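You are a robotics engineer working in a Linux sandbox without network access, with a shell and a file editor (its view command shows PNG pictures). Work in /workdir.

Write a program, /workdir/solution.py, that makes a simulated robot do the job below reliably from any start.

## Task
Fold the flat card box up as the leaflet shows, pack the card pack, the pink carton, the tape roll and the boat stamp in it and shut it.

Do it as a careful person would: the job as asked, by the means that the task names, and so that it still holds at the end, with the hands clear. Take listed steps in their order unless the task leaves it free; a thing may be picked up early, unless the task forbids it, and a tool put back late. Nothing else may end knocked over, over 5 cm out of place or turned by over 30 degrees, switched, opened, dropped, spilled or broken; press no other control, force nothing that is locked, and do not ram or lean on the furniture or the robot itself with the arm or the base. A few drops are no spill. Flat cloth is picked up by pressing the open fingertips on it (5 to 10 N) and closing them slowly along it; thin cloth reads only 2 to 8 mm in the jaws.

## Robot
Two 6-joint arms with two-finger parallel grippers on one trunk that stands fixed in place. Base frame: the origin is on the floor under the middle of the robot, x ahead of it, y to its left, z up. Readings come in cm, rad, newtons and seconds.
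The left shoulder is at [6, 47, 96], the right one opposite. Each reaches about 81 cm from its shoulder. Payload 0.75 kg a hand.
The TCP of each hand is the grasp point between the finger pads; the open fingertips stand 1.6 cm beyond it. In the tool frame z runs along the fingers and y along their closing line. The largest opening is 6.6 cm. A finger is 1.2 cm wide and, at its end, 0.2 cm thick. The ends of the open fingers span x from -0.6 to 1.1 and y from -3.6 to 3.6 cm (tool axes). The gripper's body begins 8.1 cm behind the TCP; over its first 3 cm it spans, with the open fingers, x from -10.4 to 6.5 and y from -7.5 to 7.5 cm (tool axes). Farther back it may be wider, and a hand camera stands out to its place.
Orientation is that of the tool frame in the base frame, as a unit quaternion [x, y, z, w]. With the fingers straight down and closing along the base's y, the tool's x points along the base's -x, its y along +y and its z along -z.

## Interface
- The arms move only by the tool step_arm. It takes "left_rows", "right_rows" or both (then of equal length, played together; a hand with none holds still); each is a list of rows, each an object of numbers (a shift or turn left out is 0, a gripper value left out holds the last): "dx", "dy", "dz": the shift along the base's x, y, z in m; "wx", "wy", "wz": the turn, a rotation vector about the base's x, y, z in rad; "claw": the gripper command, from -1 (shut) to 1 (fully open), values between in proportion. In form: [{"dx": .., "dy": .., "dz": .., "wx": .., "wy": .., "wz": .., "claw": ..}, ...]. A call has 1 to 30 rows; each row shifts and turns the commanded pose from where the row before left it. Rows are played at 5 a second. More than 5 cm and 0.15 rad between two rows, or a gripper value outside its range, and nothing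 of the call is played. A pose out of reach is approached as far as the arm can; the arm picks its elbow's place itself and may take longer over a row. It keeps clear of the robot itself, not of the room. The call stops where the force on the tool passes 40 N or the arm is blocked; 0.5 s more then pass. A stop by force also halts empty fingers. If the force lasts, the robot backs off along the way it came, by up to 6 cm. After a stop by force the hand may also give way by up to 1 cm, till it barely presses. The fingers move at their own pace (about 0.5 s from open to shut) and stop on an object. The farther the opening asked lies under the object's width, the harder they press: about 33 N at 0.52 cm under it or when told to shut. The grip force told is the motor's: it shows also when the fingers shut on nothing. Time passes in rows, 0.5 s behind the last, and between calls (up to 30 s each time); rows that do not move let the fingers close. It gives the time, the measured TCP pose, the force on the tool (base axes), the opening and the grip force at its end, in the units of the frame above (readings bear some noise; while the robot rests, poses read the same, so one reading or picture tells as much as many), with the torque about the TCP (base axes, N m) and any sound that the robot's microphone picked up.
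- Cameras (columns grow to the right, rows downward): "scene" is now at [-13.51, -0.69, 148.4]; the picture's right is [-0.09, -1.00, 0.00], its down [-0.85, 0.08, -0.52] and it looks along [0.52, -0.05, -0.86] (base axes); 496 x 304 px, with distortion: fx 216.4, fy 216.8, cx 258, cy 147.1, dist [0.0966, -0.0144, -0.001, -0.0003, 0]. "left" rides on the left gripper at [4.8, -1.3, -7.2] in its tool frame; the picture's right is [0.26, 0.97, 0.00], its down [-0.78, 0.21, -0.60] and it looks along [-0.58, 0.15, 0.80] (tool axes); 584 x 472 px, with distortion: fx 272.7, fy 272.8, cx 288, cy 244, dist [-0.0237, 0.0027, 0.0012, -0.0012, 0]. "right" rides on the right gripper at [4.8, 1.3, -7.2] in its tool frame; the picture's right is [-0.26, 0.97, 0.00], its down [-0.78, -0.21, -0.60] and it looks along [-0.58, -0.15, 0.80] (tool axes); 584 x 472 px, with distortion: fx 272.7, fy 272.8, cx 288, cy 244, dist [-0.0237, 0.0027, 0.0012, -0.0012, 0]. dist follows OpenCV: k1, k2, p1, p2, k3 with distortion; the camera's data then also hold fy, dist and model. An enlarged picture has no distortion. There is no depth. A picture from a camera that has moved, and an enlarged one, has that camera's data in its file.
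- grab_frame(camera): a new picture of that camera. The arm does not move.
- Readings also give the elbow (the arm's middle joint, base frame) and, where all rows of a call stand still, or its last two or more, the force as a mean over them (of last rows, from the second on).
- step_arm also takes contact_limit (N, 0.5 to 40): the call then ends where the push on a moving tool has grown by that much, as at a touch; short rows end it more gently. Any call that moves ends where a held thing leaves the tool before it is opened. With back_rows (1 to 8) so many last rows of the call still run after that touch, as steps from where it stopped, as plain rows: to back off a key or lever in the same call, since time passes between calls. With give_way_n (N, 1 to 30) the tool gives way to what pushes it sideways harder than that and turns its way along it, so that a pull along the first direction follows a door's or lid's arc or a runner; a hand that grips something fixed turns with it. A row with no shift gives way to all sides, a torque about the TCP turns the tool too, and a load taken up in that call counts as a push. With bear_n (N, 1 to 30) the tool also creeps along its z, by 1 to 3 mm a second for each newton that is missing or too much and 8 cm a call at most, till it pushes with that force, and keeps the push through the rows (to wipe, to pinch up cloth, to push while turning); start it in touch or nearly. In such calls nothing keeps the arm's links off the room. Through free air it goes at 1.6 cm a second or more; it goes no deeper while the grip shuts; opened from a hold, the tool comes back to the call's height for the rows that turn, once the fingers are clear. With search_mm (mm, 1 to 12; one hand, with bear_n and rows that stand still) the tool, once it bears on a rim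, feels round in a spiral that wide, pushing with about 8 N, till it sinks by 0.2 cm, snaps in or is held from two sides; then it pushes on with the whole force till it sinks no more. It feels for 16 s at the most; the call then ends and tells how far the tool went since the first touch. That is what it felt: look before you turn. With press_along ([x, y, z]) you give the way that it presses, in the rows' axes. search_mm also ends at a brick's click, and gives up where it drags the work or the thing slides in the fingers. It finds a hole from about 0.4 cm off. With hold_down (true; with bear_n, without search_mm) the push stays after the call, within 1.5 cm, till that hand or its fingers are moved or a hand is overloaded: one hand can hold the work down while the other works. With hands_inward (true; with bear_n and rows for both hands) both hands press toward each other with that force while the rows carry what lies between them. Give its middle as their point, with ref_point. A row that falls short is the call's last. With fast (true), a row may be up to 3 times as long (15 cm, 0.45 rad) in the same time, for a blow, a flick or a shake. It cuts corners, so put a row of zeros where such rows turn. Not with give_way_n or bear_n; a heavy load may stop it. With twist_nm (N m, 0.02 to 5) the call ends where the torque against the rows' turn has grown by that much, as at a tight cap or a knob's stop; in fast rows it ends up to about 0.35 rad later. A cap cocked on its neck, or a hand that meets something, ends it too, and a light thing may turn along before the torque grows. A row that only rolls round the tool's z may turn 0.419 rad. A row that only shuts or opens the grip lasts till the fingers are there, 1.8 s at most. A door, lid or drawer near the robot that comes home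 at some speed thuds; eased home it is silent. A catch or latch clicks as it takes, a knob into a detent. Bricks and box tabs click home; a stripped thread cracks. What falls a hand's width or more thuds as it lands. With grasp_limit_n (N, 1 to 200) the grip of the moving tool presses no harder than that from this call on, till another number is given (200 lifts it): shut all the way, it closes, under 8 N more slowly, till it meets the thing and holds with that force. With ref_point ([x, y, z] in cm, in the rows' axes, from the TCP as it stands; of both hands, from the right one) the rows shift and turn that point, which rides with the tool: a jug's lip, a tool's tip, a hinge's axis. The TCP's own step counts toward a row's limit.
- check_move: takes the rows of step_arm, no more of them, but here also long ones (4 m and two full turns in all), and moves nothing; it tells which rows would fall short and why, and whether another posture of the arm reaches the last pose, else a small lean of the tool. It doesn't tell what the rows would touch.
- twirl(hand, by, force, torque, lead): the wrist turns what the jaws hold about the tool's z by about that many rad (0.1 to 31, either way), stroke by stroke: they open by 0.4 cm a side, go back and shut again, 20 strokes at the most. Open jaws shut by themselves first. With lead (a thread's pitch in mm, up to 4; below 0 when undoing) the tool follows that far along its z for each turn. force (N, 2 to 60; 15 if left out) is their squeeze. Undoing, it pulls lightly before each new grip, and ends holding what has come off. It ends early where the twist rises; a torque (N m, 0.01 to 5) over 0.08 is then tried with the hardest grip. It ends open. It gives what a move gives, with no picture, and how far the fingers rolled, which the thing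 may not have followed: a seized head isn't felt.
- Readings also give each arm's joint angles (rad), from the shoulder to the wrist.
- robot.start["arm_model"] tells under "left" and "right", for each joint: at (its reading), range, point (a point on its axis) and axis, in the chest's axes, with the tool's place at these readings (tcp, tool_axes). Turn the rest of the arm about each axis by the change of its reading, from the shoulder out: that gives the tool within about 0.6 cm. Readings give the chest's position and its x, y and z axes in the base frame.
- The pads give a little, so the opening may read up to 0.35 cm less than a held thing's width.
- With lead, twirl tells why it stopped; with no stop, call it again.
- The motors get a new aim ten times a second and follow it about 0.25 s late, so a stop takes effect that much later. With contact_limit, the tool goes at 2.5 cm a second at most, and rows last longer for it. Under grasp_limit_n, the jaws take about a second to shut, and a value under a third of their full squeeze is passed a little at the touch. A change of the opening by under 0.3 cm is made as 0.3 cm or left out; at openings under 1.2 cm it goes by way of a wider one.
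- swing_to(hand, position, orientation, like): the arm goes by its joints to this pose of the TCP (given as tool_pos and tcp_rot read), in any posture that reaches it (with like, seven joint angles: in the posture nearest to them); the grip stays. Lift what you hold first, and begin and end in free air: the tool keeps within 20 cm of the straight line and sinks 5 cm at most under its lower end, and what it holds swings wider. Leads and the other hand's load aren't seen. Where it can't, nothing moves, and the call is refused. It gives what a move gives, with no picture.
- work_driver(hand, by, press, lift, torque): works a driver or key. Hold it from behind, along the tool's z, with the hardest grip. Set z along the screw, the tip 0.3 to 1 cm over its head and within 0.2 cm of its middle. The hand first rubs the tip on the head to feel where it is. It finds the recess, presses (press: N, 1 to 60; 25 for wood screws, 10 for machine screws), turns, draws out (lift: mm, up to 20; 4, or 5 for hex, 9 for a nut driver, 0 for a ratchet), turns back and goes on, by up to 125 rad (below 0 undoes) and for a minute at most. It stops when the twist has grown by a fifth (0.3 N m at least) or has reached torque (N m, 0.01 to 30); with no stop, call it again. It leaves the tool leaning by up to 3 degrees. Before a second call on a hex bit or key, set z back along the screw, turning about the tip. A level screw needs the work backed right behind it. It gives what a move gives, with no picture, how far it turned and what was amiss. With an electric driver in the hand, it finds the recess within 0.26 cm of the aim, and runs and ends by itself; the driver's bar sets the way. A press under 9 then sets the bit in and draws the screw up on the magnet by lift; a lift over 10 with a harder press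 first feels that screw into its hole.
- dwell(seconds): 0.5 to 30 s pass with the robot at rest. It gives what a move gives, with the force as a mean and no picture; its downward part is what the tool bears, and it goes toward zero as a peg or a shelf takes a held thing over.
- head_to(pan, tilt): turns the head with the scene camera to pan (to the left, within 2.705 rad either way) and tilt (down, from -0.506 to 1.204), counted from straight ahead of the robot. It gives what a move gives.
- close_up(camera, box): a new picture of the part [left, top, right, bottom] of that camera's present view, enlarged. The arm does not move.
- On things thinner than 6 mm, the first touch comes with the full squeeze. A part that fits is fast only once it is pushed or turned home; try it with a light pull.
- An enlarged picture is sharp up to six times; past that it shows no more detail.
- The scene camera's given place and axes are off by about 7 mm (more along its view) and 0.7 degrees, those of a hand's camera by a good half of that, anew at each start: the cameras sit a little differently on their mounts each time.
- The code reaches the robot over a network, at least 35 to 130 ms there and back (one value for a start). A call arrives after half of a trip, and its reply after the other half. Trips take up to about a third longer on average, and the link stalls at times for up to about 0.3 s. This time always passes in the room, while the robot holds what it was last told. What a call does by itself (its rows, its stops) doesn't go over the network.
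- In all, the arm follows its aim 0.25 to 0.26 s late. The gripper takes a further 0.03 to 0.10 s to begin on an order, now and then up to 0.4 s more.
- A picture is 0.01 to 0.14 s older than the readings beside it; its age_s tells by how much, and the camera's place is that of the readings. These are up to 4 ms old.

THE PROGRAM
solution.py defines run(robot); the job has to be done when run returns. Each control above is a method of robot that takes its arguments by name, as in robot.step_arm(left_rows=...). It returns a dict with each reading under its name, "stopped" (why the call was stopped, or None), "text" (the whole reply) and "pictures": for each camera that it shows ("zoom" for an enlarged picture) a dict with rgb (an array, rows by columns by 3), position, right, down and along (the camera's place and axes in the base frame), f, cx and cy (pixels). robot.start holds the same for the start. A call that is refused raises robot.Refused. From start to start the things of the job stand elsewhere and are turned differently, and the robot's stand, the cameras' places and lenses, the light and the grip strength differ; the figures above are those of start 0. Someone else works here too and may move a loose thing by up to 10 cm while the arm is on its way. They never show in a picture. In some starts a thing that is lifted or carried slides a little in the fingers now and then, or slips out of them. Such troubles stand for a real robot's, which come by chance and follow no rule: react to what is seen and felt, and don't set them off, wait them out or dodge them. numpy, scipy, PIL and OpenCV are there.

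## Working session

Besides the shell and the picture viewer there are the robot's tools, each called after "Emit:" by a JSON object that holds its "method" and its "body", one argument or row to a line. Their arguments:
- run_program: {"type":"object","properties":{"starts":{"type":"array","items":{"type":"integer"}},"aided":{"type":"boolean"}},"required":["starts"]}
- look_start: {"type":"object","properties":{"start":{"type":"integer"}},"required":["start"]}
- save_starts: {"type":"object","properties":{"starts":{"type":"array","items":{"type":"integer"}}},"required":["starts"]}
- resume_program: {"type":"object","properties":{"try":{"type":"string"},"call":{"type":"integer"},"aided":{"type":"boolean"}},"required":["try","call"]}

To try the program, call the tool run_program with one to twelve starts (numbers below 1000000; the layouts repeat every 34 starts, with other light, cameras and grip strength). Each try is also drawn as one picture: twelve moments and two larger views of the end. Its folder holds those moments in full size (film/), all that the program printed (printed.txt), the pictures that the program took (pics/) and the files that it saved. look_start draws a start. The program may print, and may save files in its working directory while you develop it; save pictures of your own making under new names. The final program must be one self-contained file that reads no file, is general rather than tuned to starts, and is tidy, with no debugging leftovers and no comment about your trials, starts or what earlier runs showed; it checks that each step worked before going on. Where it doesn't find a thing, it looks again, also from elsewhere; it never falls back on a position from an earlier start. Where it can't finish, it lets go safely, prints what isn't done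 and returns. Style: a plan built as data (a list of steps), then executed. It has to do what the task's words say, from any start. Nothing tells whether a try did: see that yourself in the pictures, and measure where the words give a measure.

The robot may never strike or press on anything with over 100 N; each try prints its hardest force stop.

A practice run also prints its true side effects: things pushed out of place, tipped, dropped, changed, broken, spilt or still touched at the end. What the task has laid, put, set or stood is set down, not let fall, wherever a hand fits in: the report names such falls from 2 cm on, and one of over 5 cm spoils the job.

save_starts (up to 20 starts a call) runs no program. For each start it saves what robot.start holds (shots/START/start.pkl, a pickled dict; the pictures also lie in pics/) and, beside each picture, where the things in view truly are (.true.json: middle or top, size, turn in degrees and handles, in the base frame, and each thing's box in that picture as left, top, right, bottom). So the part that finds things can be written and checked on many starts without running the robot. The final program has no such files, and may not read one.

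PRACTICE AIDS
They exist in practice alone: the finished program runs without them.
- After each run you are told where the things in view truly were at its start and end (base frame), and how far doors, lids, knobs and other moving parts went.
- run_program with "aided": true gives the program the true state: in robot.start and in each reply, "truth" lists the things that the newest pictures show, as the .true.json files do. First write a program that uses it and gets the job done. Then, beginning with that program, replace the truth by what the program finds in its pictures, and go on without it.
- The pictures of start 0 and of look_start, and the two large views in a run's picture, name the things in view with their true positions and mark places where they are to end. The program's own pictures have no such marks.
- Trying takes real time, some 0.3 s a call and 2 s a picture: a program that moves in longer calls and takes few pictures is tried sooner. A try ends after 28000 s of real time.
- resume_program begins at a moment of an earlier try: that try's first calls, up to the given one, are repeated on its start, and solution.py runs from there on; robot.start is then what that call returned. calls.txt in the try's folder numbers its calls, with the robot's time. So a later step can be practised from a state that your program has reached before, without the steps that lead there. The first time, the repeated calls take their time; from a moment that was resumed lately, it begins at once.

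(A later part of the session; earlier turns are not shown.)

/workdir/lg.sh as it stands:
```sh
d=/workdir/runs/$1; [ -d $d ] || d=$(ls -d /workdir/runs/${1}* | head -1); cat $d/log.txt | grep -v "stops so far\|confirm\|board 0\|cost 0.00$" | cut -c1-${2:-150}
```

```bash
cd /workdir && cat dev/steps.py
```

```text
# ---------------------------------------------------------------- the steps

def slide(bot, goal):
    """Both hands bear on the flat blank and draw it over the table; where the right one can't reach, the left one alone."""
    box = bot.box
    shift, spin = goal.middle - box.middle, wrapped(goal.yaw - box.yaw)
    states = [box.moved(box.middle + shift * t, box.yaw + spin * t) for t in np.linspace(0, 1, 28) ** 1.3]

    def way(hand, spot, roll, width=0.0):
        return [at(point, natural(hand, point, roll), width) for state in states for point in [state.point("floor", *spot, CARD / 2)]]
    ways = {bot.left: way(bot.left, (-2, 16), 0), bot.right: way(bot.right, (4, 0), 120)}
    if any(strain(bot.right, shifted(pose, UP * 2), Keep([]))[0] > 0.9 for pose in ways[bot.right]):
        ways = {bot.left: way(bot.left, (0, 6), 0, 6.0)}
    for hand, poses in ways.items():
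        hover(hand, poses[0], box)
    confirm(bot)
    draw(bot, ways, 6)


def lead_wall(hand, way, box):
    hover(hand, way[0], box)
    confirm(hand.bot)
    alight(hand, way[0])
    seize(hand, way[1:3])
    lead(hand, way[3:])
    rise(hand)


def carry(bot, goal):
    """One hand takes a raised wall and leads the box by it, all the way or as far as it easily can; a low wall is held up a little."""
    box, options = bot.box, []
    states, keep = passage(bot, box, goal.middle, goal.yaw), Keep([box], PANELS)
    held = {name: [box] + [state.folded({name: max(box.angles[name], 50)}) for state in states[1:]] for name in SIDES if box.angles[name] > 35}
    for count in range(len(states), 1, -1):
        undone = 0.7 * (len(states) - count) / (len(states) - 1)
        if any(option[0] < undone + 0.1 for option in options):
            break
        options += [(cost + crowding(swept, bot.other(hand).balls) + undone, hand, make(*setting))
                    for hand in bot.hands for name in held for make in [wall_stroke(name, -1, held[name][:count])]
                    for cost, setting, swept in rate(hand, make, skews(40), keep)[:1]]
    if not options:
        raise Trouble("there is no room to move the box")
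    cost, hand, way = min(options, key=lambda option: option[0])
    log('   carry', hand.side, '%.2f' % cost, len(way) - 4, len(states))  # dbg
    lead_wall(hand, way, box)


def pinned(hand, make, settings, keep, box, panel, spots, pin_keep=None):
    """Choose a stroke and a hold for the other hand, set the hold, and bring the hand to the stroke's start."""
    holder, hold = hand.bot.other(hand), pin_stroke(box, panel)
    cost, setting, spot = best_pair(rate(hand, make, settings, keep), rate(holder, hold, pin_settings(spots), pin_keep or Keep([box])))
    yield cost
    way, (spot,) = make(*setting), hold(*spot)
    hover(hand, way[0], box)
    hover(holder, spot, box)
    confirm(hand.bot)
    pin(holder, spot)
    alight(hand, way[0])
    return way


def start_side(bot, box):
    way = yield from pinned(bot.right, start_stroke(box), skews(30), Keep([box], PANELS), box, "floor", [(0, -2, 4), (0, 2, 5), (0.02, -6, 4)])
    lead(bot.right, way[1:])
    rise(bot.right)
    rise(bot.left)


def start_left_side(bot, box):
    """The left side stays pinned to the table while the rest is turned up by the right side.

    Turned higher, the lid would bear on its wing and bend the back wall up into the way of the back ears.
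    """
    angle = box.angles["right side"]
    up = [hinged(box, "left side", a).folded({"right side": angle - a * 0.1}) for a in (0, 10, 20, 30, 38, 45, 51, 56, 49, 42, 34)]
    down = [hinged(box, "left side", a) for a in (24, 12, 0)]
    way = yield from pinned(bot.right, wall_stroke("right side", -1.5, up + down), skews(40), Keep([box], PANELS), box, "left side",
                 [(0, -10.4, v) for v in (0, 4, -4)], Keep(up[:9:2], ("floor",)))
    seize(bot.right, way[1:3])
    lead(bot.right, way[3:2 + len(up)], 1.5)
    shot(bot)  # dbg
    rise(bot.left)
    lead(bot.right, way[2 + len(up):], 1.5)
    rise(bot.right)


def press_side(bot, box, side, name):
    hand = getattr(bot, side)
    sign = 1 if "left" in name else -1
    settings = [(abs(skew) / 100 + abs(last - 20) / 200 + abs(first - 25) / 200 + abs(along) / 100, (along, first, last, skew, flip))
                for along in (-3, 0, 3) for first in (15, 30) for last in (10, 25) for skew in range(-30, 31, 15) for flip in (1, -1)]
    way = yield from pinned(hand, press_stroke(box, name, 4.33), settings, Keep([box], PANELS), box, "floor",
                    [(0, sign * 3, v) for v in (-4, 0, 4)])
    out = box.hinge(name)[1]
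    urge(hand, way[1:])
    bear(hand, 27, unit(-UP - 0.4 * out), 17)
    shot(bot)  # dbg
    p, R = hand.pose
    lead(hand, [(p + UP * z + out * x, R, 4.0) for x, z in ((1, 3), (3, 5), (3, 9))], 2.0, True)
    rise(bot.other(hand))


def ear_spots(box, name):
    """Where to pin the box: across from the ear, or on the back wall if the ear has caught on that wall's edge."""
    u, v = (-1 if "right" in name else 1), (1 if "front" in name else -1)
    across = [(0, u * a, v * b) for a, b in ((4, 3), (0, 3), (4, -2))] + [(0.05, u * a, v * b) for a, b in ((5, 10), (0, 10), (5, 14))]
    if "back" in name and -24 < box.angles[name] < 40:
        return [(0, u * a, b) for a in (7, 4) for b in (8.5, 10)] + [(cost + 0.9, a, b) for cost, a, b in across]
    return across


EAR_SETTINGS = [(abs(skew) / 100 + abs(last) / 100, (skew, last, flip))
                for skew in range(-10, 41, 10) for last in (-10, 0, 10) for flip in (1, -1)]


def fold_ear(bot, box, side, name):
    hand = getattr(bot, side)
    way = yield from pinned(hand, ear_stroke(box, name), EAR_SETTINGS, Keep([box], (name, PANELS[name][0])), box, "floor", ear_spots(box, name))
    urge(hand, way[1:-4], 0.03)
    ease(hand)
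    lead(hand, way[-4:-2])
    lead(hand, way[-2:], 1.5)
    rise(hand, 3)
    rise(bot.other(hand))


def square_side(bot, box, side, name):
    """Set a side upright again that has been drawn outward with its ears; leaning, it would turn them into the front wall's way."""
    hand, make = getattr(bot, side), wall_stroke(name, 0, [box.folded({name: angle}) for angle in (box.angles[name], 88, 93, 90)])
    cost, setting, _ = best_pair(rate(hand, make, skews(40), Keep([box], PANELS)), [(0, None, bot.other(hand).balls)])
    yield cost
    lead_wall(hand, make(*setting), box)
    bot.done.add(name)


PUSH_SETTINGS = [(abs(skew - 20) / 100 + abs(first - 40) / 100, (4, first, skew, flip)) for first in (30, 40) for skew in (10, 20, 30) for flip in (1, -1)]
HOIST_SETTINGS = [(abs(skew - 30) / 200, (along, skew, flip)) for along in (0, -2) for skew in (25, 35, 45) for flip in (1, -1)]
ROLL_SETTINGS = [(abs(skew - 20) / 100 + last / 150, (4, last, skew, flip)) for last in (0, 15) for skew in (10, 20, 30) for flip in (1, -1)]
ROLL_SPOTS = [(abs(v) / 30 + abs(u) / 40, u, v) for u in (-3, 0) for v in (0, 2)]
CLICK_SETTINGS = [(abs(u + 4) / 30 + tilt / 200 + abs(np.sin(np.radians(spin))) / 5, (u, tilt, toward, spin))
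                  for u in (-6, -5, -4, -3) for tilt in (10, 18, 26, 35) for toward in (150, 180, 210) for spin in range(0, 360, 30)]


def at_front(bot, box, make, settings):
    """The left hand pins the floor for a stroke of the right one at the front wall."""
    return pinned(bot.right, make, settings, Keep([front_at(box, (0, 0, 0))], ("right front ear",)), box, "floor", ROLL_SPOTS)


def push_front(bot, box, stroke):
    way = yield from at_front(bot, box, stroke(box), PUSH_SETTINGS)
    urge(bot.right, way[1:-3], 0.04)
    ease(bot.right)
    lead(bot.right, way[-3:])
    rise(bot.right, 8, UP)
    rise(bot.left)


def hoist_front(bot, box):
    way = yield from at_front(bot, box, hoist_stroke(box), HOIST_SETTINGS)
    seize(bot.right, way[1:3])
    urge(bot.right, way[3:-4], 0.03)
    ease(bot.right)
    lead(bot.right, way[-4:])
    rise(bot.right, 3)
    rise(bot.left)


def pinch_wall(hand, way):
    """With the inner finger low down, shut the jaws on both plies of the front wall; tells whether they have them."""
    for _ in range(2):
        ease(hand)
        urge(hand, way[:1], 0.02)
        ease(hand)
        knead(hand, way[1:])
        if 0.55 < hand.opening < 1.15:
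            return True
    return False


def lock_tabs(bot, box):
    """The left hand bears on the wall's top while the right one's jaws work the tabs to and fro over their slots."""
    left, right = bot.hands
    V = box.axes[:, 1]
    bear(right, 4, hold_down=True)
    for _ in range(2):
        rise(left, 6, UP)
        rolled = Box(box.middle + V * ((right.pose[0] - box.middle) @ V + 6.38), box.axes, dict(box.angles, **dict.fromkeys(FRONT, 90)))
        press = click_stroke(rolled)
        spot, _ = press(*choose(left, press, CLICK_SETTINGS, Keep([rolled], PANELS)))
        log('   press', *CHOSE)  # dbg
        hover(left, spot, rolled, 3)
        pin(left, spot, 13)
        ease(right)
        p, R = right.pose
        for width in (1.25, 0, 2.2, 0, 1.6, 0):
            knead(right, [(p, R, width)], 3)
            if bot.clicks >= 2:
                return


def roll_front(bot, box):
    """The right hand rolls the wall and pinches its tabs over their slots; the left one presses them home."""
    left, right = bot.hands
    way = yield from at_front(bot, box, roll_stroke(box), ROLL_SETTINGS)
    urge(right, way[1:-3], 0.04)
    if pinch_wall(right, way[-3:]):
        lock_tabs(bot, box)
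    rise(left, 6, UP)
    p, R = right.pose
    knead(right, [(p + UP * z, R, 2.5 if bot.clicks >= 2 else OPEN) for z in (0.3, 5)])
    rise(right, 3)


FLOOR_SPOTS = [(abs(v - 2) / 40, u, v) for u in (-3, 0, 3) for v in (-2, 0, 2, 4)]
LIFT_SETTINGS = [(abs(skew) / 100 + abs(along) / 50, (along, skew, flip)) for along in (-3, 0, 3) for skew in range(-45, 46, 15) for flip in (1, -1)]


def bend_settings(name):
    if "wing" in name:
        sign = 1 if "right" in name else -1
        return [(abs(skew - 65) / 100 + abs(lid) / 100, (-1.7 * sign, skew * sign, flip, lid))
                for skew in (45, 55, 65, 75) for flip in (1, -1) for lid in (0, 20)]
    return [(abs(skew) / 200 + abs(lid) / 100, (along, skew, flip, lid))
            for along in (-3, 0, 3) for skew in range(-60, 61, 15) for flip in (1, -1) for lid in (0, -20)]


def in_air(bot, hand, box, make, settings):
    holder, hold = bot.other(hand), pin_stroke(box, "floor")
    cost, setting, spot = best_pair(rate(hand, make, settings, Keep([box], PANELS)), rate(holder, hold, pin_settings(FLOOR_SPOTS), Keep([box])))
    yield cost
    way = make(*setting)
    travel(hand, backed(way[0], 2), box)
    hover(holder, hold(*spot)[0], box)
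    confirm(bot)
    pin(holder, hold(*spot)[0])
    settle(hand, way[0])
    knead(hand, way[1:-2])
    shot(bot)  # dbg
    lead(hand, way[-2:], 1.2)
    rise(hand, 3)
    rise(holder)


def raise_back(bot, box):
    """One hand tips the tray so that the other can take the lid's end."""
    slope = box.angles["back wall"] + 0.72 * box.angles["lid"]
    tilt = max(0, 38 - slope) * 0.55
    tip = wall_stroke("front wall", 0, [tipped(box, tilt * share) for share in (0, 0.5, 1, 0.5, 0)])
    lift, keep = lift_stroke(box, np.clip(slope, 38, 60)), Keep([box], PANELS)
    cost, held, lifted = best_pair(rate(bot.right, tip, skews(40), keep), rate(bot.left, lift, LIFT_SETTINGS, keep))
    yield cost
    hold, way = tip(*held), lift(*lifted)
    travel(bot.left, backed(way[0], 2), box)
    hover(bot.right, hold[0], box)
    confirm(bot)
    settle(bot.left, way[0])
    alight(bot.right, hold[0])
    seize(bot.right, hold[1:3])
    urge(bot.right, hold[3:5], 0.04)
    shot(bot)  # dbg
    lead(bot.left, way[:2], 1.5)
    ease(bot.right)
    lead(bot.right, hold[5:7])
    seize(bot.left, way[2:3])
    knead(bot.left, way[3:-2], 1)
    lead(bot.left, way[-2:], 1.5)
    lead(bot.right, hold[7:])
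    rise(bot.right)


def bend(bot, box, side, name, last):
    return in_air(bot, getattr(bot, side), box, bend_stroke(box, name, last), bend_settings(name))


def pinch_settings(name):
    if "wing" in name:
        sign = 1 if "right" in name else -1
        return [(abs(skew - 80) / 100, (-1.7 * sign, skew * sign, flip, 3.2, 0)) for skew in (60, 70, 80, 90) for flip in (1, -1)]
    return [(abs(skew) / 200 + (upright - 70) / 100, (along, skew, flip, 3.6, upright))
            for along in (-3, 0, 3) for skew in range(-45, 46, 15) for flip in (1, -1) for upright in (70, 80, 90)]


def crease(bot, box, side, name):
    return in_air(bot, getattr(bot, side), box, pinch_stroke(box, name), pinch_settings(name))


LID_SETTINGS = [(abs(skew) / 100, (0, skew, flip)) for skew in range(-30, 31, 15) for flip in (1, -1)]
FENCE_SETTINGS = [(abs(lean - 45) / 100 + u / 30, (u, lean, flip)) for u in (0, 1.5) for lean in (25, 35, 45, 55) for flip in (1, -1)]
TUCK_SETTINGS = [(abs(skew) / 100 + abs(lean - 19) / 100, (0, lean, skew, flip)) for lean in (12, 19, 26) for skew in range(-30, 31, 15) for flip in (1, -1)]


def shut(bot, box):
    """The left hand brings the lid half over and backs the box; the right one holds it meanwhile, and then tucks the flap in."""
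    left, right = bot.hands
    half, flat = box.folded(HALF_SHUT), Keep([box.folded({"back wall": 0, "lid": 0})], PANELS)
    swung = Keep([half.folded({"lid": lid}) for lid in (20, 45, 66)], PANELS)
    cost, pushed, fenced = best_pair(rate(left, lid_stroke(box), LID_SETTINGS, flat), rate(right, fence_stroke(box), FENCE_SETTINGS, swung))
    way, fence = lid_stroke(box)(*pushed), fence_stroke(box)(*fenced)
    more, _, tucked = best_pair(rate(left, lambda: way[-1:], [(0, ())], flat), rate(right, tuck_stroke(half), TUCK_SETTINGS, Keep([half], PANELS)))
    yield max(cost, more)
    travel(left, way[0], box)
    hover(right, fence[0], box, 4)
    confirm(bot)
    settle(right, fence[0])
    settle(right, fence[1])
    settle(left, way[0])
    knead(left, way[1:-3], 1)
    half = glance(bot, half)
    urge(left, lid_stroke(half)(*pushed)[-3:], 0.03)
    rise(right, 5, -right.pose[1][:, 2])
    travel(right, tuck_stroke(half)(*tucked)[0], half)
    half = glance(bot, half)
    rear = left.pose[0] + left.pose[1] @ (0, pushed[-1] * left.opening / 2, TIP)
    play = (rear - half.point("back wall", 0, 10, -CARD / 2)) @ half.axes[:, 1]
    log('   play', play)  # dbg
    way = tuck_stroke(half, np.clip(0.7 * play + 0.2, 0, 1))(*tucked)
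    settle(right, way[1])
    urge(right, way[2:-1], 0.05, 0.25)
    nudge(right, way[-1], 2)
    shot(bot)  # dbg
    for hand in (right, left):
        ease(hand)
        rise(hand)


LID_SPOTS = [(abs(u) / 30, u, 21.3) for u in (0, 3)]


def press_lid(bot, box):
    """The fingertips push the lid's front home."""
    box = box.folded({"back wall": 90, "lid": 90})
    press = pin_stroke(box, "lid")
    spot, = press(*choose(bot.right, press, pin_settings(LID_SPOTS), Keep([box], PANELS)))
    yield 0
    spot = shifted((*spot[:2], 2.0), UP * CARD)
    hover(bot.right, spot, bot.box)
    confirm(bot)
    alight(bot.right, shifted(spot, UP * 2))
    bear(bot.right, 10)
    shot(bot)  # dbg
    bot.done.add("lid")
    rise(bot.right)


def drag(bot, hand, good, shift, spin=0.0, others=()):
    make = drag_stroke(hand, good, shift, spin)
    way = make(*choose(hand, make, drag_settings(good, shift, spin), Keep([bot.box], goods=others)))
    log('   drag', shift, spin, *CHOSE)  # dbg
    hover(hand, way[0], bot.box, 4)
    draw(bot, {hand: way}, 4)


def set_down(hand, pose):
    """Lower a held thing till it is at the pose or rests on something, and open the jaws."""
    held = (*pose[:2], 0.0)
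    lead(hand, [shifted(held, UP * 2.4)], 2.0, True)
    settle(hand, shifted(held, UP * 2.2))
    for height in (1.5, 0.8, 0.3, -0.1):
        lead(hand, [shifted(held, UP * height)])
        if hand.pose[0][2] - hand.aim[0][2] > 0.5:
            break
    ease(hand)
    knead(hand, [(*hand.pose, width) for width in (hand.opening - 0.2, hand.opening + 0.2, pose[2])], 3)


def pack(bot, box, name):
    """Put a thing at its place in the box; one that is out of easy reach is first drawn nearer."""
    yield 0
    keep = Keep([box], PANELS)
    for _ in range(3):
        good = find_good(bot, name)
        options = [(cost, hand, setting) for hand in bot.hands
                   for cost, setting, _ in rate(hand, take_stroke(good, box), take_settings(good, box), keep)[:1]]
        hand = min(bot.hands, key=lambda hand: np.linalg.norm(hand.arm.shoulder - good.foot))
        toward = (hand.arm.shoulder - good.foot) * (1, 1, 0)
        far = np.linalg.norm(toward) - 57.5
        log('   options', [(round(c, 2), h.side, s) for c, h, s in options], far)  # dbg
        if far < 2 or any(cost < 0.7 for cost, _, _ in options):
            break
        drag(bot, hand, good, unit(toward) * far)
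    if not options:
        raise Trouble(f"there is no room to take the {name}")
    _, hand, setting = min(options, key=lambda option: option[0])
    travel(hand, take_stroke(good, box)(*setting)[0], box)
    good = seen_again(hand, good)
    way = take_stroke(good, box)(*setting)
    alight(hand, way[1])
    knead(hand, [(*way[1][:2], 0.0)], 3)
    if abs(hand.opening - good.width(setting[0])) > 0.5:
        raise Trouble(f"the {name} isn't in the jaws")
    over = [(*pose[:2], 0.0) for pose in way[2:-2]]
    lead(hand, over, 2.0, True)
    try:
        confirm(bot)
    except Trouble:
        lead(hand, over[::-1], 2.0, True)
        set_down(hand, way[1])
        raise
    set_down(hand, way[-2])
    lead(hand, way[-1:], 1.5, True)
    bot.done.add(name)


def packed(bot, name):
    """Whether a thing that has been put into the box is seen to lie there as it should."""
    return name in bot.done and stowed(bot.box, find_good(bot, name))


def straighten(bot, box):
    """Take again what has been pushed out of place in the box."""
    yield 0
    for name in GOODS:
        if not packed(bot, name):
            list(pack(bot, box, name))


def board_turned(bot):
    return wrapped(bot.board.yaw - bot.board_home.yaw, 180)


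def move_board(bot, place):
    """The right hand draws the board to a place, with its fingertips between the goods."""
    park(bot)
    find_board(bot)
    others = [find_good(bot, name) for name in GOODS if name not in bot.done]
    drag(bot, bot.right, bot.board, place - bot.board.foot, -board_turned(bot), others)
    park(bot)
    note_room(bot)
    find_board(bot)


def board_place(bot, boxes, cost):
    """Of the places on the table to which the board has a way clear of these boxes, the one with the least cost."""
    board, taken = bot.board, np.vstack([box.dots() for box in boxes])[:, :2]
    dots, there = board.dots(), cdist(bot.board.dots()[:, :2], bot.box.dots()[:, :2]).min()
    places = sorted(grid(board.foot, 20, 1.0, TABLE).reshape(-1, 3), key=cost)
    for place in places:
        if place @ bot.inward - bot.edge > 6 and cdist((dots + place - board.foot)[:, :2], taken).min() > 1.5 and all(
                cdist((dots + (place - board.foot) * t)[:, :2], bot.box.dots()[:, :2]).min() > min(1, there - 0.1) for t in (0.25, 0.5, 0.75)):
            return place
    raise Trouble("there is no room for the board")


def board_reach(bot, place):
    return np.linalg.norm((place - bot.right.arm.shoulder)[:2])


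def clear_board(bot, _):
    yield 0
    find_board(bot)
    move_board(bot, board_place(bot, list(stands(bot)), lambda place: max(64, board_reach(bot, place)) + np.linalg.norm(place - bot.board.foot)))


def board_is_clear(bot):
    return all(leeway(bot, fitted_in(bot, box, 3)) > 0 for box in stands(bot))


def near_place(bot):
    return board_place(bot, [bot.box], lambda place: max(52, board_reach(bot, place)) + 0.2 * np.linalg.norm(place - bot.board.foot))


def fetch_board(bot, _):
    yield 0
    find_board(bot)
    move_board(bot, near_place(bot))


def board_is_near(bot):
    return board_reach(bot, bot.board.foot) < board_reach(bot, near_place(bot)) + 3


def gap_to_home(bot, box):
    return cdist(box.dots()[:, :2], bot.board_home.dots()[:, :2]).min()


def shove(bot, box):
    """The right hand pushes the shut box back, off the board's own place."""
    if not lid_down(bot, 20):
        raise Trouble("the box isn't shut")
    V = box.axes[:, 1]
    far = next((far for far in range(24) if gap_to_home(bot, box.moved(box.middle + V * far, box.yaw)) > 2), 24)

    def make(*setting):
        first, touch = fence_stroke(box)(*setting)
        return [first] + [shifted(touch, V * by) for by in np.linspace(0, far + 0.5, 5)] + [shifted(first, V * far)]
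    way = make(*choose(bot.right, make, FENCE_SETTINGS, Keep([])))
    yield 0
    hover(bot.right, way[0], box, 4)
    confirm(bot)
    settle(bot.right, way[0])
    lead(bot.right, way[1:])
    bot.box = box.moved(box.middle + V * far, box.yaw)
    rise(bot.right)


def return_board(bot, _):
    yield 0
    move_board(bot, bot.board_home.foot)


def board_is_home(bot):
    return np.linalg.norm(bot.board.foot - bot.board_home.foot) < 2 and abs(board_turned(bot)) < 15
```

```bash
cd /workdir && cat dev/main.py dev/looks.py dev/d.py
```

```text
# ---------------------------------------------------------------- the plan

# Where the box stands for a step: its middle's distance from the table's edge and along it, and its yaw from the edge.
Station = namedtuple("Station", "inset along yaw play")
EAR_OVER_EDGE = Station(7.8, 19.0, -7, 1.0)
SIDES_ON_TABLE = Station(12.0, 19.5, -5, 2.0)
SQUARE = Station(15.5, 21.0, -10, 2.0)
ASKEW = Station(19.0, 19.0, 86, 2.0)
FRONT_OVER_EDGE = Station(10.5, 23.5, 23, 1.5)
FACING = Station(11.5, 23.3, 28, 2.5)

NEAR_BY = [(a, b, c) for a in (-2, 2) for b in (-4, 0, 4) for c in (-12, 0, 12)]

# `shapes` are the angles that a step may leave, the wanted ones first; `check` tells whether it has worked.
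Step = namedtuple("Step", "what station action arguments shapes loose check")
SIDES, LID = ("right side", "left side"), ("back wall", "lid")
SPRUNG = [dict(zip(FRONT, angles)) for angles in ((50, 42, 62), (48, 48, 5))]
HEMMED = [dict(zip(FRONT, angles)) for angles in ((1, 52, 3), (20, 20, 1))]
SHUT = [dict(zip(LID + ("lid flap",), angles)) for angles in ((88, 89, 89), (77, 54, 70), (46, 45, 60), (46, 20, 55))]


def reached(**least):
    return lambda bot: all(bot.box.angles[name.replace("_", " ")] > angle for name, angle in least.items())


def folding(what, station, action, side, name, rest, least, loose, *more):
    return Step(f"{what} the {name}", station, action, (side, name, *more), [{name: rest}], loose + (name,), reached(**{name: least}))


def standing(side):
    name, ears = side + " side", (side + " front ear", side + " back ear")
    return Step("stand up the " + name, SQUARE, press_side, (side, name), [{name: 86, **dict.fromkeys(ears, -36)}], SIDES + ears, reached(**{name: 76}))


def packing(name):
    return Step(f"pack the {name}", FACING, pack, (name,), [{}], (), lambda bot: packed(bot, name))


def lid_down(bot, short):
    back, lid = (bot.box.angles[name] for name in LID)
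    return back > 86 - short / 2 and back + lid > 180 - short


PLAN = [
    Step("draw the board with the goods out of the way", None, clear_board, (), [{}], (), board_is_clear),
    Step("lift the right side", EAR_OVER_EDGE, start_side, (), [{"right side": 50}], SIDES[:1], reached(right_side=35)),
    Step("lift the left side", SIDES_ON_TABLE, start_left_side, (), [{"left side": 25}], SIDES, reached(left_side=13)),
    *map(standing, ("right", "left")),
    folding("fold in", SQUARE, fold_ear, "right", "right front ear", 90, 72, SIDES),
    folding("fold in", SQUARE, fold_ear, "left", "left back ear", 90, 72, SIDES),
    folding("fold in", ASKEW, fold_ear, "right", "left front ear", 90, 72, SIDES),
    folding("fold in", ASKEW, fold_ear, "left", "right back ear", 90, 72, SIDES),
    Step("square up the left side", ASKEW, square_side, ("right", "left side"), [{"left side": 88}], SIDES,
         lambda bot: bot.box.angles["left side"] > (70 if "left side" in bot.done else 83)),
    Step("crease the front wall's top", FRONT_OVER_EDGE, push_front, (hem_stroke,), HEMMED, FRONT, lambda bot: sum(bot.box.angles[name] for name in FRONT) > 40),
    Step("lift the front wall", FRONT_OVER_EDGE, hoist_front, (), [{"front wall": 25}], FRONT, reached(front_wall=14)),
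    Step("stand up the front wall", FRONT_OVER_EDGE, push_front, (stand_stroke,), [{"front wall": 44}], FRONT, reached(front_wall=33)),
    Step("roll the front wall and lock its tabs", FRONT_OVER_EDGE, roll_front, (), [ROLLED] + SPRUNG,
         ("front wall", "inner wall") + SIDES, lambda bot: bot.clicks >= 2 and bot.box.angles["front wall"] > 70),
    Step("raise the back wall", FACING, raise_back, (), [{"back wall": 29, "lid": 19}], LID, reached(back_wall=18)),
    folding("bend", FACING, bend, "left", "left lid wing", 68, 50, LID, 130),
    folding("bend", FACING, bend, "left", "right lid wing", 68, 50, LID, 130),
    folding("crease", FACING, crease, "left", "left lid wing", 92, 82, LID),
    folding("crease", FACING, crease, "left", "right lid wing", 92, 82, LID),
    folding("bend", FACING, bend, "left", "lid flap", 58, 45, LID, 120),
    Step("draw the board with the goods nearer", FACING, fetch_board, (), [{}], (), board_is_near),
    *map(packing, GOODS),
    Step("set the goods clear of the lid", FACING, straighten, (), [{}], (), lambda bot: all(packed(bot, name) for name in GOODS)),
    Step("shut the lid", FACING, shut, (), SHUT, LID + ("lid flap",), lambda bot: lid_down(bot, 20)),
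    Step("press the lid home", None, press_lid, (), [{"back wall": 90, "lid": 90}], LID, lambda bot: "lid" in bot.done and lid_down(bot, 6)),
]
TIDYING = [
    Step("push the box off the board's place", None, shove, (), [{}], (), lambda bot: gap_to_home(bot, bot.box) > 0.8),
    Step("put the board back", None, return_board, (), [{}], (), board_is_home),
]


def stood(bot, box, inset, along, yaw):
    """The box at a place and yaw that are reckoned from the table's edge."""
    edge = cross(bot.inward, UP)
    middle = bot.inward * (bot.edge + inset) + edge * along + UP * (TABLE + CARD / 2)
    return box.moved(middle, np.degrees(np.arctan2(edge[1], edge[0])) + yaw)


def stands(bot):
    """The box as it will stand for each step."""
    box = bot.box
    for step in PLAN:
        if step.station:
            yield stood(bot, box, *step.station[:3])
        box = box.folded(step.shapes[0])


def effort(bot, step, box):
    """What a step would cost with the box standing so."""
    try:
        return next(step.action(bot, box, *step.arguments))
    except Trouble:
        return np.inf


def best_stand(bot, step):
    """The box at the step's station, or near it where the hands have more room; and what the step costs there."""
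    inset, along, yaw, _ = step.station
    best, least = None, (np.inf, np.inf)
    for far, more in ((0, [(0, 0, 0)]), (0.1, np.r_[np.diag((2, 2.5, 10)), -np.diag((2, 2.5, 10))]), (0.2, NEAR_BY)):
        if least[0] < far + 0.45:
            break
        for a, b, c in more:
            box = fitted_in(bot, stood(bot, bot.box, inset + a * (step.station is not EAR_OVER_EDGE), along + b, yaw + c))
            cost = effort(bot, step, box)
            if best is None or cost + far < least[0]:
                best, least = box, (cost + far, cost)
    return best, least[1]


def bring(bot, step):
    """Move the box to where the step can be done."""
    for _ in range(7):
        box, (goal, cost) = bot.box, best_stand(bot, step)
        off = max(np.linalg.norm(goal.middle - box.middle), abs(wrapped(goal.yaw - box.yaw)) / 4)
        if off < 0.7 or off < step.station.play and effort(bot, step, box) < max(0.6, cost + 0.2):
            return
        log('  bring', goal.middle[:2], round(goal.yaw), 'cost %.2f' % cost)  # dbg
        attempt(bot, carry if max(box.angles[name] for name in SIDES) > 35 else slide, goal)
        look(bot, [goal, box], SIDES + tuple(name for name in step.loose if "ear" in name))
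        note_room(bot)


def work(bot, step):
    """An action first yields what it will cost, and then goes on to do its work."""
    list(step.action(bot, bot.box, *step.arguments))


def attempt(bot, action, *arguments):
    """Do something; if it goes wrong, get the hands clear and say what happened."""
    try:
        action(bot, *arguments)
    except (Trouble, bot.robot.Refused) as trouble:
        print(f"Letting go: {trouble}.")
        log('  TROUBLE', trouble)  # dbg
        let_go(bot)
        return False
    return True


def perform(bot, step, tries=6):
    for _ in range(tries):
        if step.check(bot):
            return
        log('STEP', step.what, bot.n)  # dbg
        if step.station:
            bring(bot, step)
        attempt(bot, work, step)
        look(bot, [bot.box.folded(shape) for shape in step.shapes] + [bot.box] * any(step.shapes), step.loose)
    if not step.check(bot):
        raise Trouble(f"every try to {step.what} has failed")


def carry_out(bot, steps):
    """Go through the steps in their order; returns those that are left undone."""
    for count, step in enumerate(steps):
        if not attempt(bot, perform, step):
            return steps[count:]
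    return []


def run(robot):
    bot = Bot(robot)
    undone = carry_out(bot, PLAN) + carry_out(bot, TIDYING) if any(attempt(bot, survey) for _ in range(3)) else PLAN
    print("Not done: " + "; ".join(step.what for step in undone) if undone else "The box is folded, packed and shut.")


# ---------------------------------------------------------------- looking

HEAD_POSES = [(0.12, 0.97), (0.5, 0.9), (-0.3, 0.9), (0.12, 0.7)]
SEEN = 0.5                  # a fit of the box counts from this agreement on


def scene(bot, points=None, margin=0.0):
    """The scene camera's view with the arms left out; enlarged, if points are given, to these and a margin (cm)."""
    if points is None:
        picture = bot.call("grab_frame", camera="scene")["pictures"]["scene"]
    else:
        pixels, size = bot.wide.project(points), np.array(bot.wide.clear.shape[::-1])
        margin *= bot.wide.f / np.linalg.norm(points.mean(0) - bot.wide.position)
        corners = np.clip(pixels.min(0) - margin, 0, size - 30), np.clip(pixels.max(0) + margin, 30, size)
        picture = bot.call("close_up", camera="scene", box=[int(c) for c in np.concatenate(corners)])["pictures"]["zoom"]
    view = View(picture)
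    view.position, view.axes = view.position + bot.scene_shift, bot.scene_turn @ view.axes
    for hand in bot.hands:
        view.hide_spheres(hand.balls)
    if points is None:
        bot.wide = view
    return view


def hide_box(view, box):
    for name in PANELS:
        R, t = box.place(name)
        view.hide(PANELS[name][3] @ R.T + t, int(1.2 * view.f / np.linalg.norm(box.middle - view.position)) + 1)
    return view


def note_room(bot):
    """Note the table's edge, the wall at its end and all that is not the box."""
    view = hide_box(scene(bot), bot.box)
    if not bot.board_home:
        bot.inward, bot.edge = table_edge(view)
        bot.wall = table_end(view, bot.inward, bot.edge)
    bot.things = clutter(view, bot.inward, bot.edge)


def find_blank(bot):
    for pan, tilt in HEAD_POSES:
        bot.call("head_to", pan=pan, tilt=tilt)
        bot.scene_shift, bot.scene_turn = np.zeros(3), np.eye(3)
        box = search_box(scene(bot), Box(WORK + UP * CARD / 2, np.eye(3)), 30, range(0, 360, 4))
        view = scene(bot, box.dots(), 5)
        box = refine([view], box, (), (12, 8, 5, 3, 3))
        log('   blank', box.middle, box.yaw, agreement([view], box))  # dbg
        if agreement([view], box) > 0.45:
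            return box
    raise Trouble("the flat box is nowhere to be seen")


def survey(bot):
    """Find the blank, and learn from pictures of it how the arms and the cameras truly stand."""
    park(bot)
    first = bot.box = find_blank(bot)
    note_room(bot)
    shots = []
    for hand in bot.hands:
        for pose in viewpoints(hand, first, 8):
            with suppress(Trouble):
                travel(hand, pose, first)
                shots.append(Shot(hand))
        park(bot)
    view = scene(bot, first.dots(), 5)
    box, agreeing = fit_hands(bot.hands, shots, first)
    keep_data('shots', [(s.hand.side, s.picture, s.reading, s.opening, s.other) for s in shots], first)  # dbg
    if agreeing < 5 or agreement([view], first) < 0.45:
        raise Trouble("the pictures of the flat box don't agree")
    position, axes = view.position, view.axes
    fit_camera(view, box, (30, 20, 12, 6, 4, 3, 3), (0.9, 0.015))
    if agreement([view], box) < SEEN:
        raise Trouble("the scene camera doesn't bear the hands' cameras out")
    bot.box, bot.scene_shift, bot.scene_turn = box, view.position - position, view.axes @ axes.T
    note_room(bot)
    bot.board_home = find_board(bot)


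def views_of(bot, boxes, margin):
    return [scene(bot, np.vstack([box.dots() for box in boxes]), margin)] + [Shot(hand).view() for hand in bot.hands]


def look(bot, guesses, loose):
    """Find the box anew. The first guess is what is expected; the loose creases may have changed."""
    if bot.clicks >= 2 and "front wall" not in loose:
        guesses, loose = [guess.folded(ROLLED) for guess in guesses], [name for name in loose if name not in ROLLED]
    if not attempt(bot, park):
        park(bot)
    starts = guesses
    for margin in (3, 8, 12, 12):
        views = views_of(bot, starts, margin)
        box = fit_box(views, starts, loose)
        note_look(bot, views, starts, loose, box)  # dbg
        if agreement(views, box) <= SEEN:
            wide = scene(bot)
            starts = [search_box(wide, guess, 18, range(-90, 91, 4)) for guess in guesses + [guesses[0].folded(box.angles)]]
        elif min(np.linalg.norm(box.middle - start.middle) for start in starts) > margin:
            starts = [guess.moved(box.middle, box.yaw) for guess in guesses] + [box]
        else:
            bot.box = box.folded(ROLLED) if bot.clicks >= 2 and box.angles["front wall"] > 70 else box
            return
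    raise Trouble("the box is not to be made out")


def glance(bot, guess):
    """The half-shut box as it shows past the hands that are at work on it."""
    views, loose = views_of(bot, [guess], 3), ("back wall", "lid", "lid flap")
    box = fit_box(views, [guess], loose)
    note_look(bot, views, [guess], loose, box)  # dbg
    if agreement(views, box) < 0.42 or np.linalg.norm(box.middle - guess.middle) > 2:
        raise Trouble("the box has moved")
    if box.angles["back wall"] < 76 or not 142 < box.angles["back wall"] + box.angles["lid"] < 166:
        raise Trouble("the lid isn't half shut")
    return box


def confirm(bot):
    """With the hands on their way: is the box still where it was seen?"""
    views = views_of(bot, [bot.box], 3)
    log('   confirm %.2f' % agreement(views, bot.box))  # dbg
    if agreement(views, bot.box) < 0.42:
        raise Trouble("the box has moved")


def find_board(bot):
    view = hide_box(scene(bot), bot.box)
    if bot.board:
        score, board = search_board(view, bot.board.foot, 22, bot.board.yaw + np.arange(-44, 45, 2))
    else:
        score, board = search_board(view, WORK + (15, -10, 0), 30, np.arange(0, 180, 2))
    log('   board %.2f' % score, board.foot, board.yaw)  # dbg
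    if score < 0.3:
        raise Trouble("the board with the goods is not to be seen")
    bot.board = board
    return board


def find_good(bot, name):
    """Look for a thing about the board and the box, where it should be first; then from above with the hands' cameras."""
    park(bot)
    board, best = find_board(bot), (-np.inf,)
    places = [(bot.right, board.foot), (bot.left, bot.box.middle)][::-1 if name in bot.done else 1]
    for hand, around in [(None, around) for _, around in places] + places:
        if hand:
            above = np.r_[around[:2], TABLE + 20] + 8 * unit((hand.arm.shoulder - around) * (1, 1, 0))
            travel(hand, (above, natural(hand, above), OPEN), bot.box)
        view = Shot(hand).view() if hand else scene(bot, around[None], 23)
        best = max(best, search_good(view, name, around, board, bot.box), key=lambda found: found[0])
        note_good(bot, view, *best)  # dbg
        park(bot)
        if best[0] > 0.78:
            return best[1]
    if best[0] < 0.6:
        raise Trouble(f"the {name} is nowhere to be seen")
    return best[1]


def seen_again(hand, good):
    """A thing as it shows now, with the hand above it, near where it is thought to be."""
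    views = Shot(hand).view(5), scene(hand.bot, good.foot[None], 8)
    sightings = [sighted(view, good) for view in views]
    for view, (score, seen) in zip(views, sightings): note_good(hand.bot, view, score, seen)  # dbg
    score, seen = max(sightings, key=lambda sighting: sighting[0])
    if score < 0.55 or np.abs(seen.foot - good.foot).max() > 1.3:
        raise Trouble(f"the {good.name} isn't where it should be")
    return seen

_lead=lead; DROPPED=[]
def lead(hand,way,step=0.8,free=False):
    import sys
    f=sys._getframe(1); b=hand.bot
    rng=np.random.default_rng(int(abs(b.board_home.foot.sum())*1000) if b.board_home else 0); which,gap=rng.integers(4),rng.uniform(-2.8,2.8)
    if f.f_code.co_name=='pack' and len(way)==6 and not DROPPED and f.f_locals['name']==list(GOODS)[which]:
        DROPPED.append(1); poses=list(between(way,0.3,0.08))
        k=next((i for i,p in enumerate(poses) if beyond_walls(b.box,p[0]+TIP*p[1][:,2])<gap),len(poses)-1)
        _lead(hand,[way[0],poses[k]],2.0,True); knead(hand,[(*hand.pose,min(OPEN,hand.opening+0.9))],4)
        T=TRUTH[f.f_locals['name']]; log('  DROP',b.n,f.f_locals['name'],'%.1f'%gap,(np.array(T['centre'])-b.box.middle)@b.box.axes,T.get('tilt'))
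        raise Trouble('dev drop')
    return _lead(hand,way,step,free)
```

```bash
cd /workdir && ./lg.sh 089_start165 170 | tail -50
```

```text
   good 1042 pink carton 0.73 [38.5  4.1 74.3] 171 err [-0.2  0.1 -0. ] 1
STEP pack the tape roll 1043
   good 1045 tape roll 0.81 [ 46.6 -14.4  74.9] 0 err [-0.4  0.2  0. ] -10
   options [(0.04, 'right', (0, 0, 1, 0))] -5.490365737790178
   good 1049 tape roll 0.94 [ 46.7 -14.5  74.9] 0 err [-0.3  0.1  0. ] -10
   good 1049 tape roll 0.30 [ 46.5 -14.4  74.9] 0 err [-0.5  0.2  0. ] -10
  look 1074 0.70 [34.2  1.2] -10 err [-0.2 -0. ] 0 
   good 1076 tape roll 0.83 [38.  -1.6 74.3] 0 err [-0.3  0.  -0. ] -1
STEP pack the boat stamp 1076
   good 1078 boat stamp 0.93 [ 48.1 -22.8  74.9] 291 err [-0.4  0.   0. ] 1
   options [(0.13, 'right', (0, 10, -1, 0))] -8.971726441094106
   good 1081 boat stamp 0.92 [ 48.2 -22.8  74.9] 291 err [-0.3 -0.   0. ] 1
   good 1081 boat stamp 0.92 [ 48.  -22.8  74.9] 291 err [-0.5  0.   0. ] 1
  look 1107 0.69 [34.2  1.1] -10 err [-0.1  0. ] -1 
   good 1109 boat stamp 0.89 [32.2  5.4 74.3] 348 err [-0.2  0.1  0. ] -1
   good 1111 card pack 0.97 [31.   0.9 74.3] 351 err [-0.2  0.1 -0. ] 0
   good 1113 pink carton 0.72 [38.5  4.  74.3] 171 err [-0.2  0.  -0. ] 1
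   good 1114 pink carton 0.72 [38.5  4.  74.3] 171 err [-0.2  0.  -0. ] 1
   good 1117 pink carton 0.72 [38.5  4.  74.3] 171 err [-0.2  0.  -0. ] 1
   good 1121 pink carton 0.72 [38.5  4.  74.3] 171 err [-0.2  0.  -0. ] 1
   good 1124 tape roll 0.83 [38.  -1.6 74.3] 0 err [-0.2  0.1 -0. ] -2
   good 1126 boat stamp 0.89 [32.2  5.4 74.3] 348 err [-0.2  0.1  0. ] -1
STEP shut the lid 1126
   cost 0.31 [0.   0.22 0.3 ] ((), (0, 26, 15, 1))
  look 1154 0.67 [34.2  1.6] -9 err [-0.2 -0. ] -0 bw:90 lid:68 flap:59
  look 1163 0.72 [34.2  1.7] -9 err [-0.2  0.1] -0 bw:91 lid:66 flap:57
   play 0.24886878198807527
  look 1189 0.73 [34.2  1.5] -10 err [-0.2 -0. ] -0 bw:87 lid:94 flap:87
STEP press the lid home 1189
  look 1203 0.75 [34.2  1.4] -10 err [-0.2  0. ] -0 bw:87 lid:95
STEP put the board back 1203
   drag [5.5  8.75 0.  ] 22.0 [0.09 0.   0.  ] ((-1.5, -1.5, 6, 3, 0), None)
  look 1219 0.75 [34.2  1.4] -10 err [-0.2  0. ] -0 
STEP put the board back 1219
   drag [-0.25  0.25  0.  ] 18.0 [0.08 0.   0.  ] ((0, 0, 6, 3, 0), None)
  look 1234 0.76 [34.2  1.4] -10 err [-0.2  0. ] -0 
STEP put the board back 1234
   drag [0.  0.5 0. ] 18.0 [0.09 0.   0.  ] ((0, 0, 6, 3, 0), None)
  look 1252 0.75 [34.2  1.4] -10 err [-0.2  0. ] -0 
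STEP put the board back 1252
   drag [0.  0.5 0. ] 18.0 [0.09 0.   0.  ] ((0, 0, 6, 3, 0), None)
  look 1270 0.75 [34.2  1.4] -10 err [-0.2  0. ] -0 
STEP put the board back 1270
   drag [0.  0.5 0. ] 18.0 [0.09 0.   0.  ] ((0, 0, 6, 3, 0), None)
  look 1285 0.75 [34.2  1.4] -10 err [-0.2  0. ] -0 
STEP put the board back 1285
   drag [0.25 0.5  0.  ] 18.0 [0.09 0.   0.  ] ((0, 0, 6, 3, 0), None)
  look 1301 0.75 [34.2  1.4] -10 err [-0.2  0. ] -0 
  TROUBLE every try to put the board back has failed
end 2755 cpu 213 {'step_arm': (944, 2164), 'head_to': (1, 1), 'grab_frame': (246, 212), 'close_up': (110, 67)}
```

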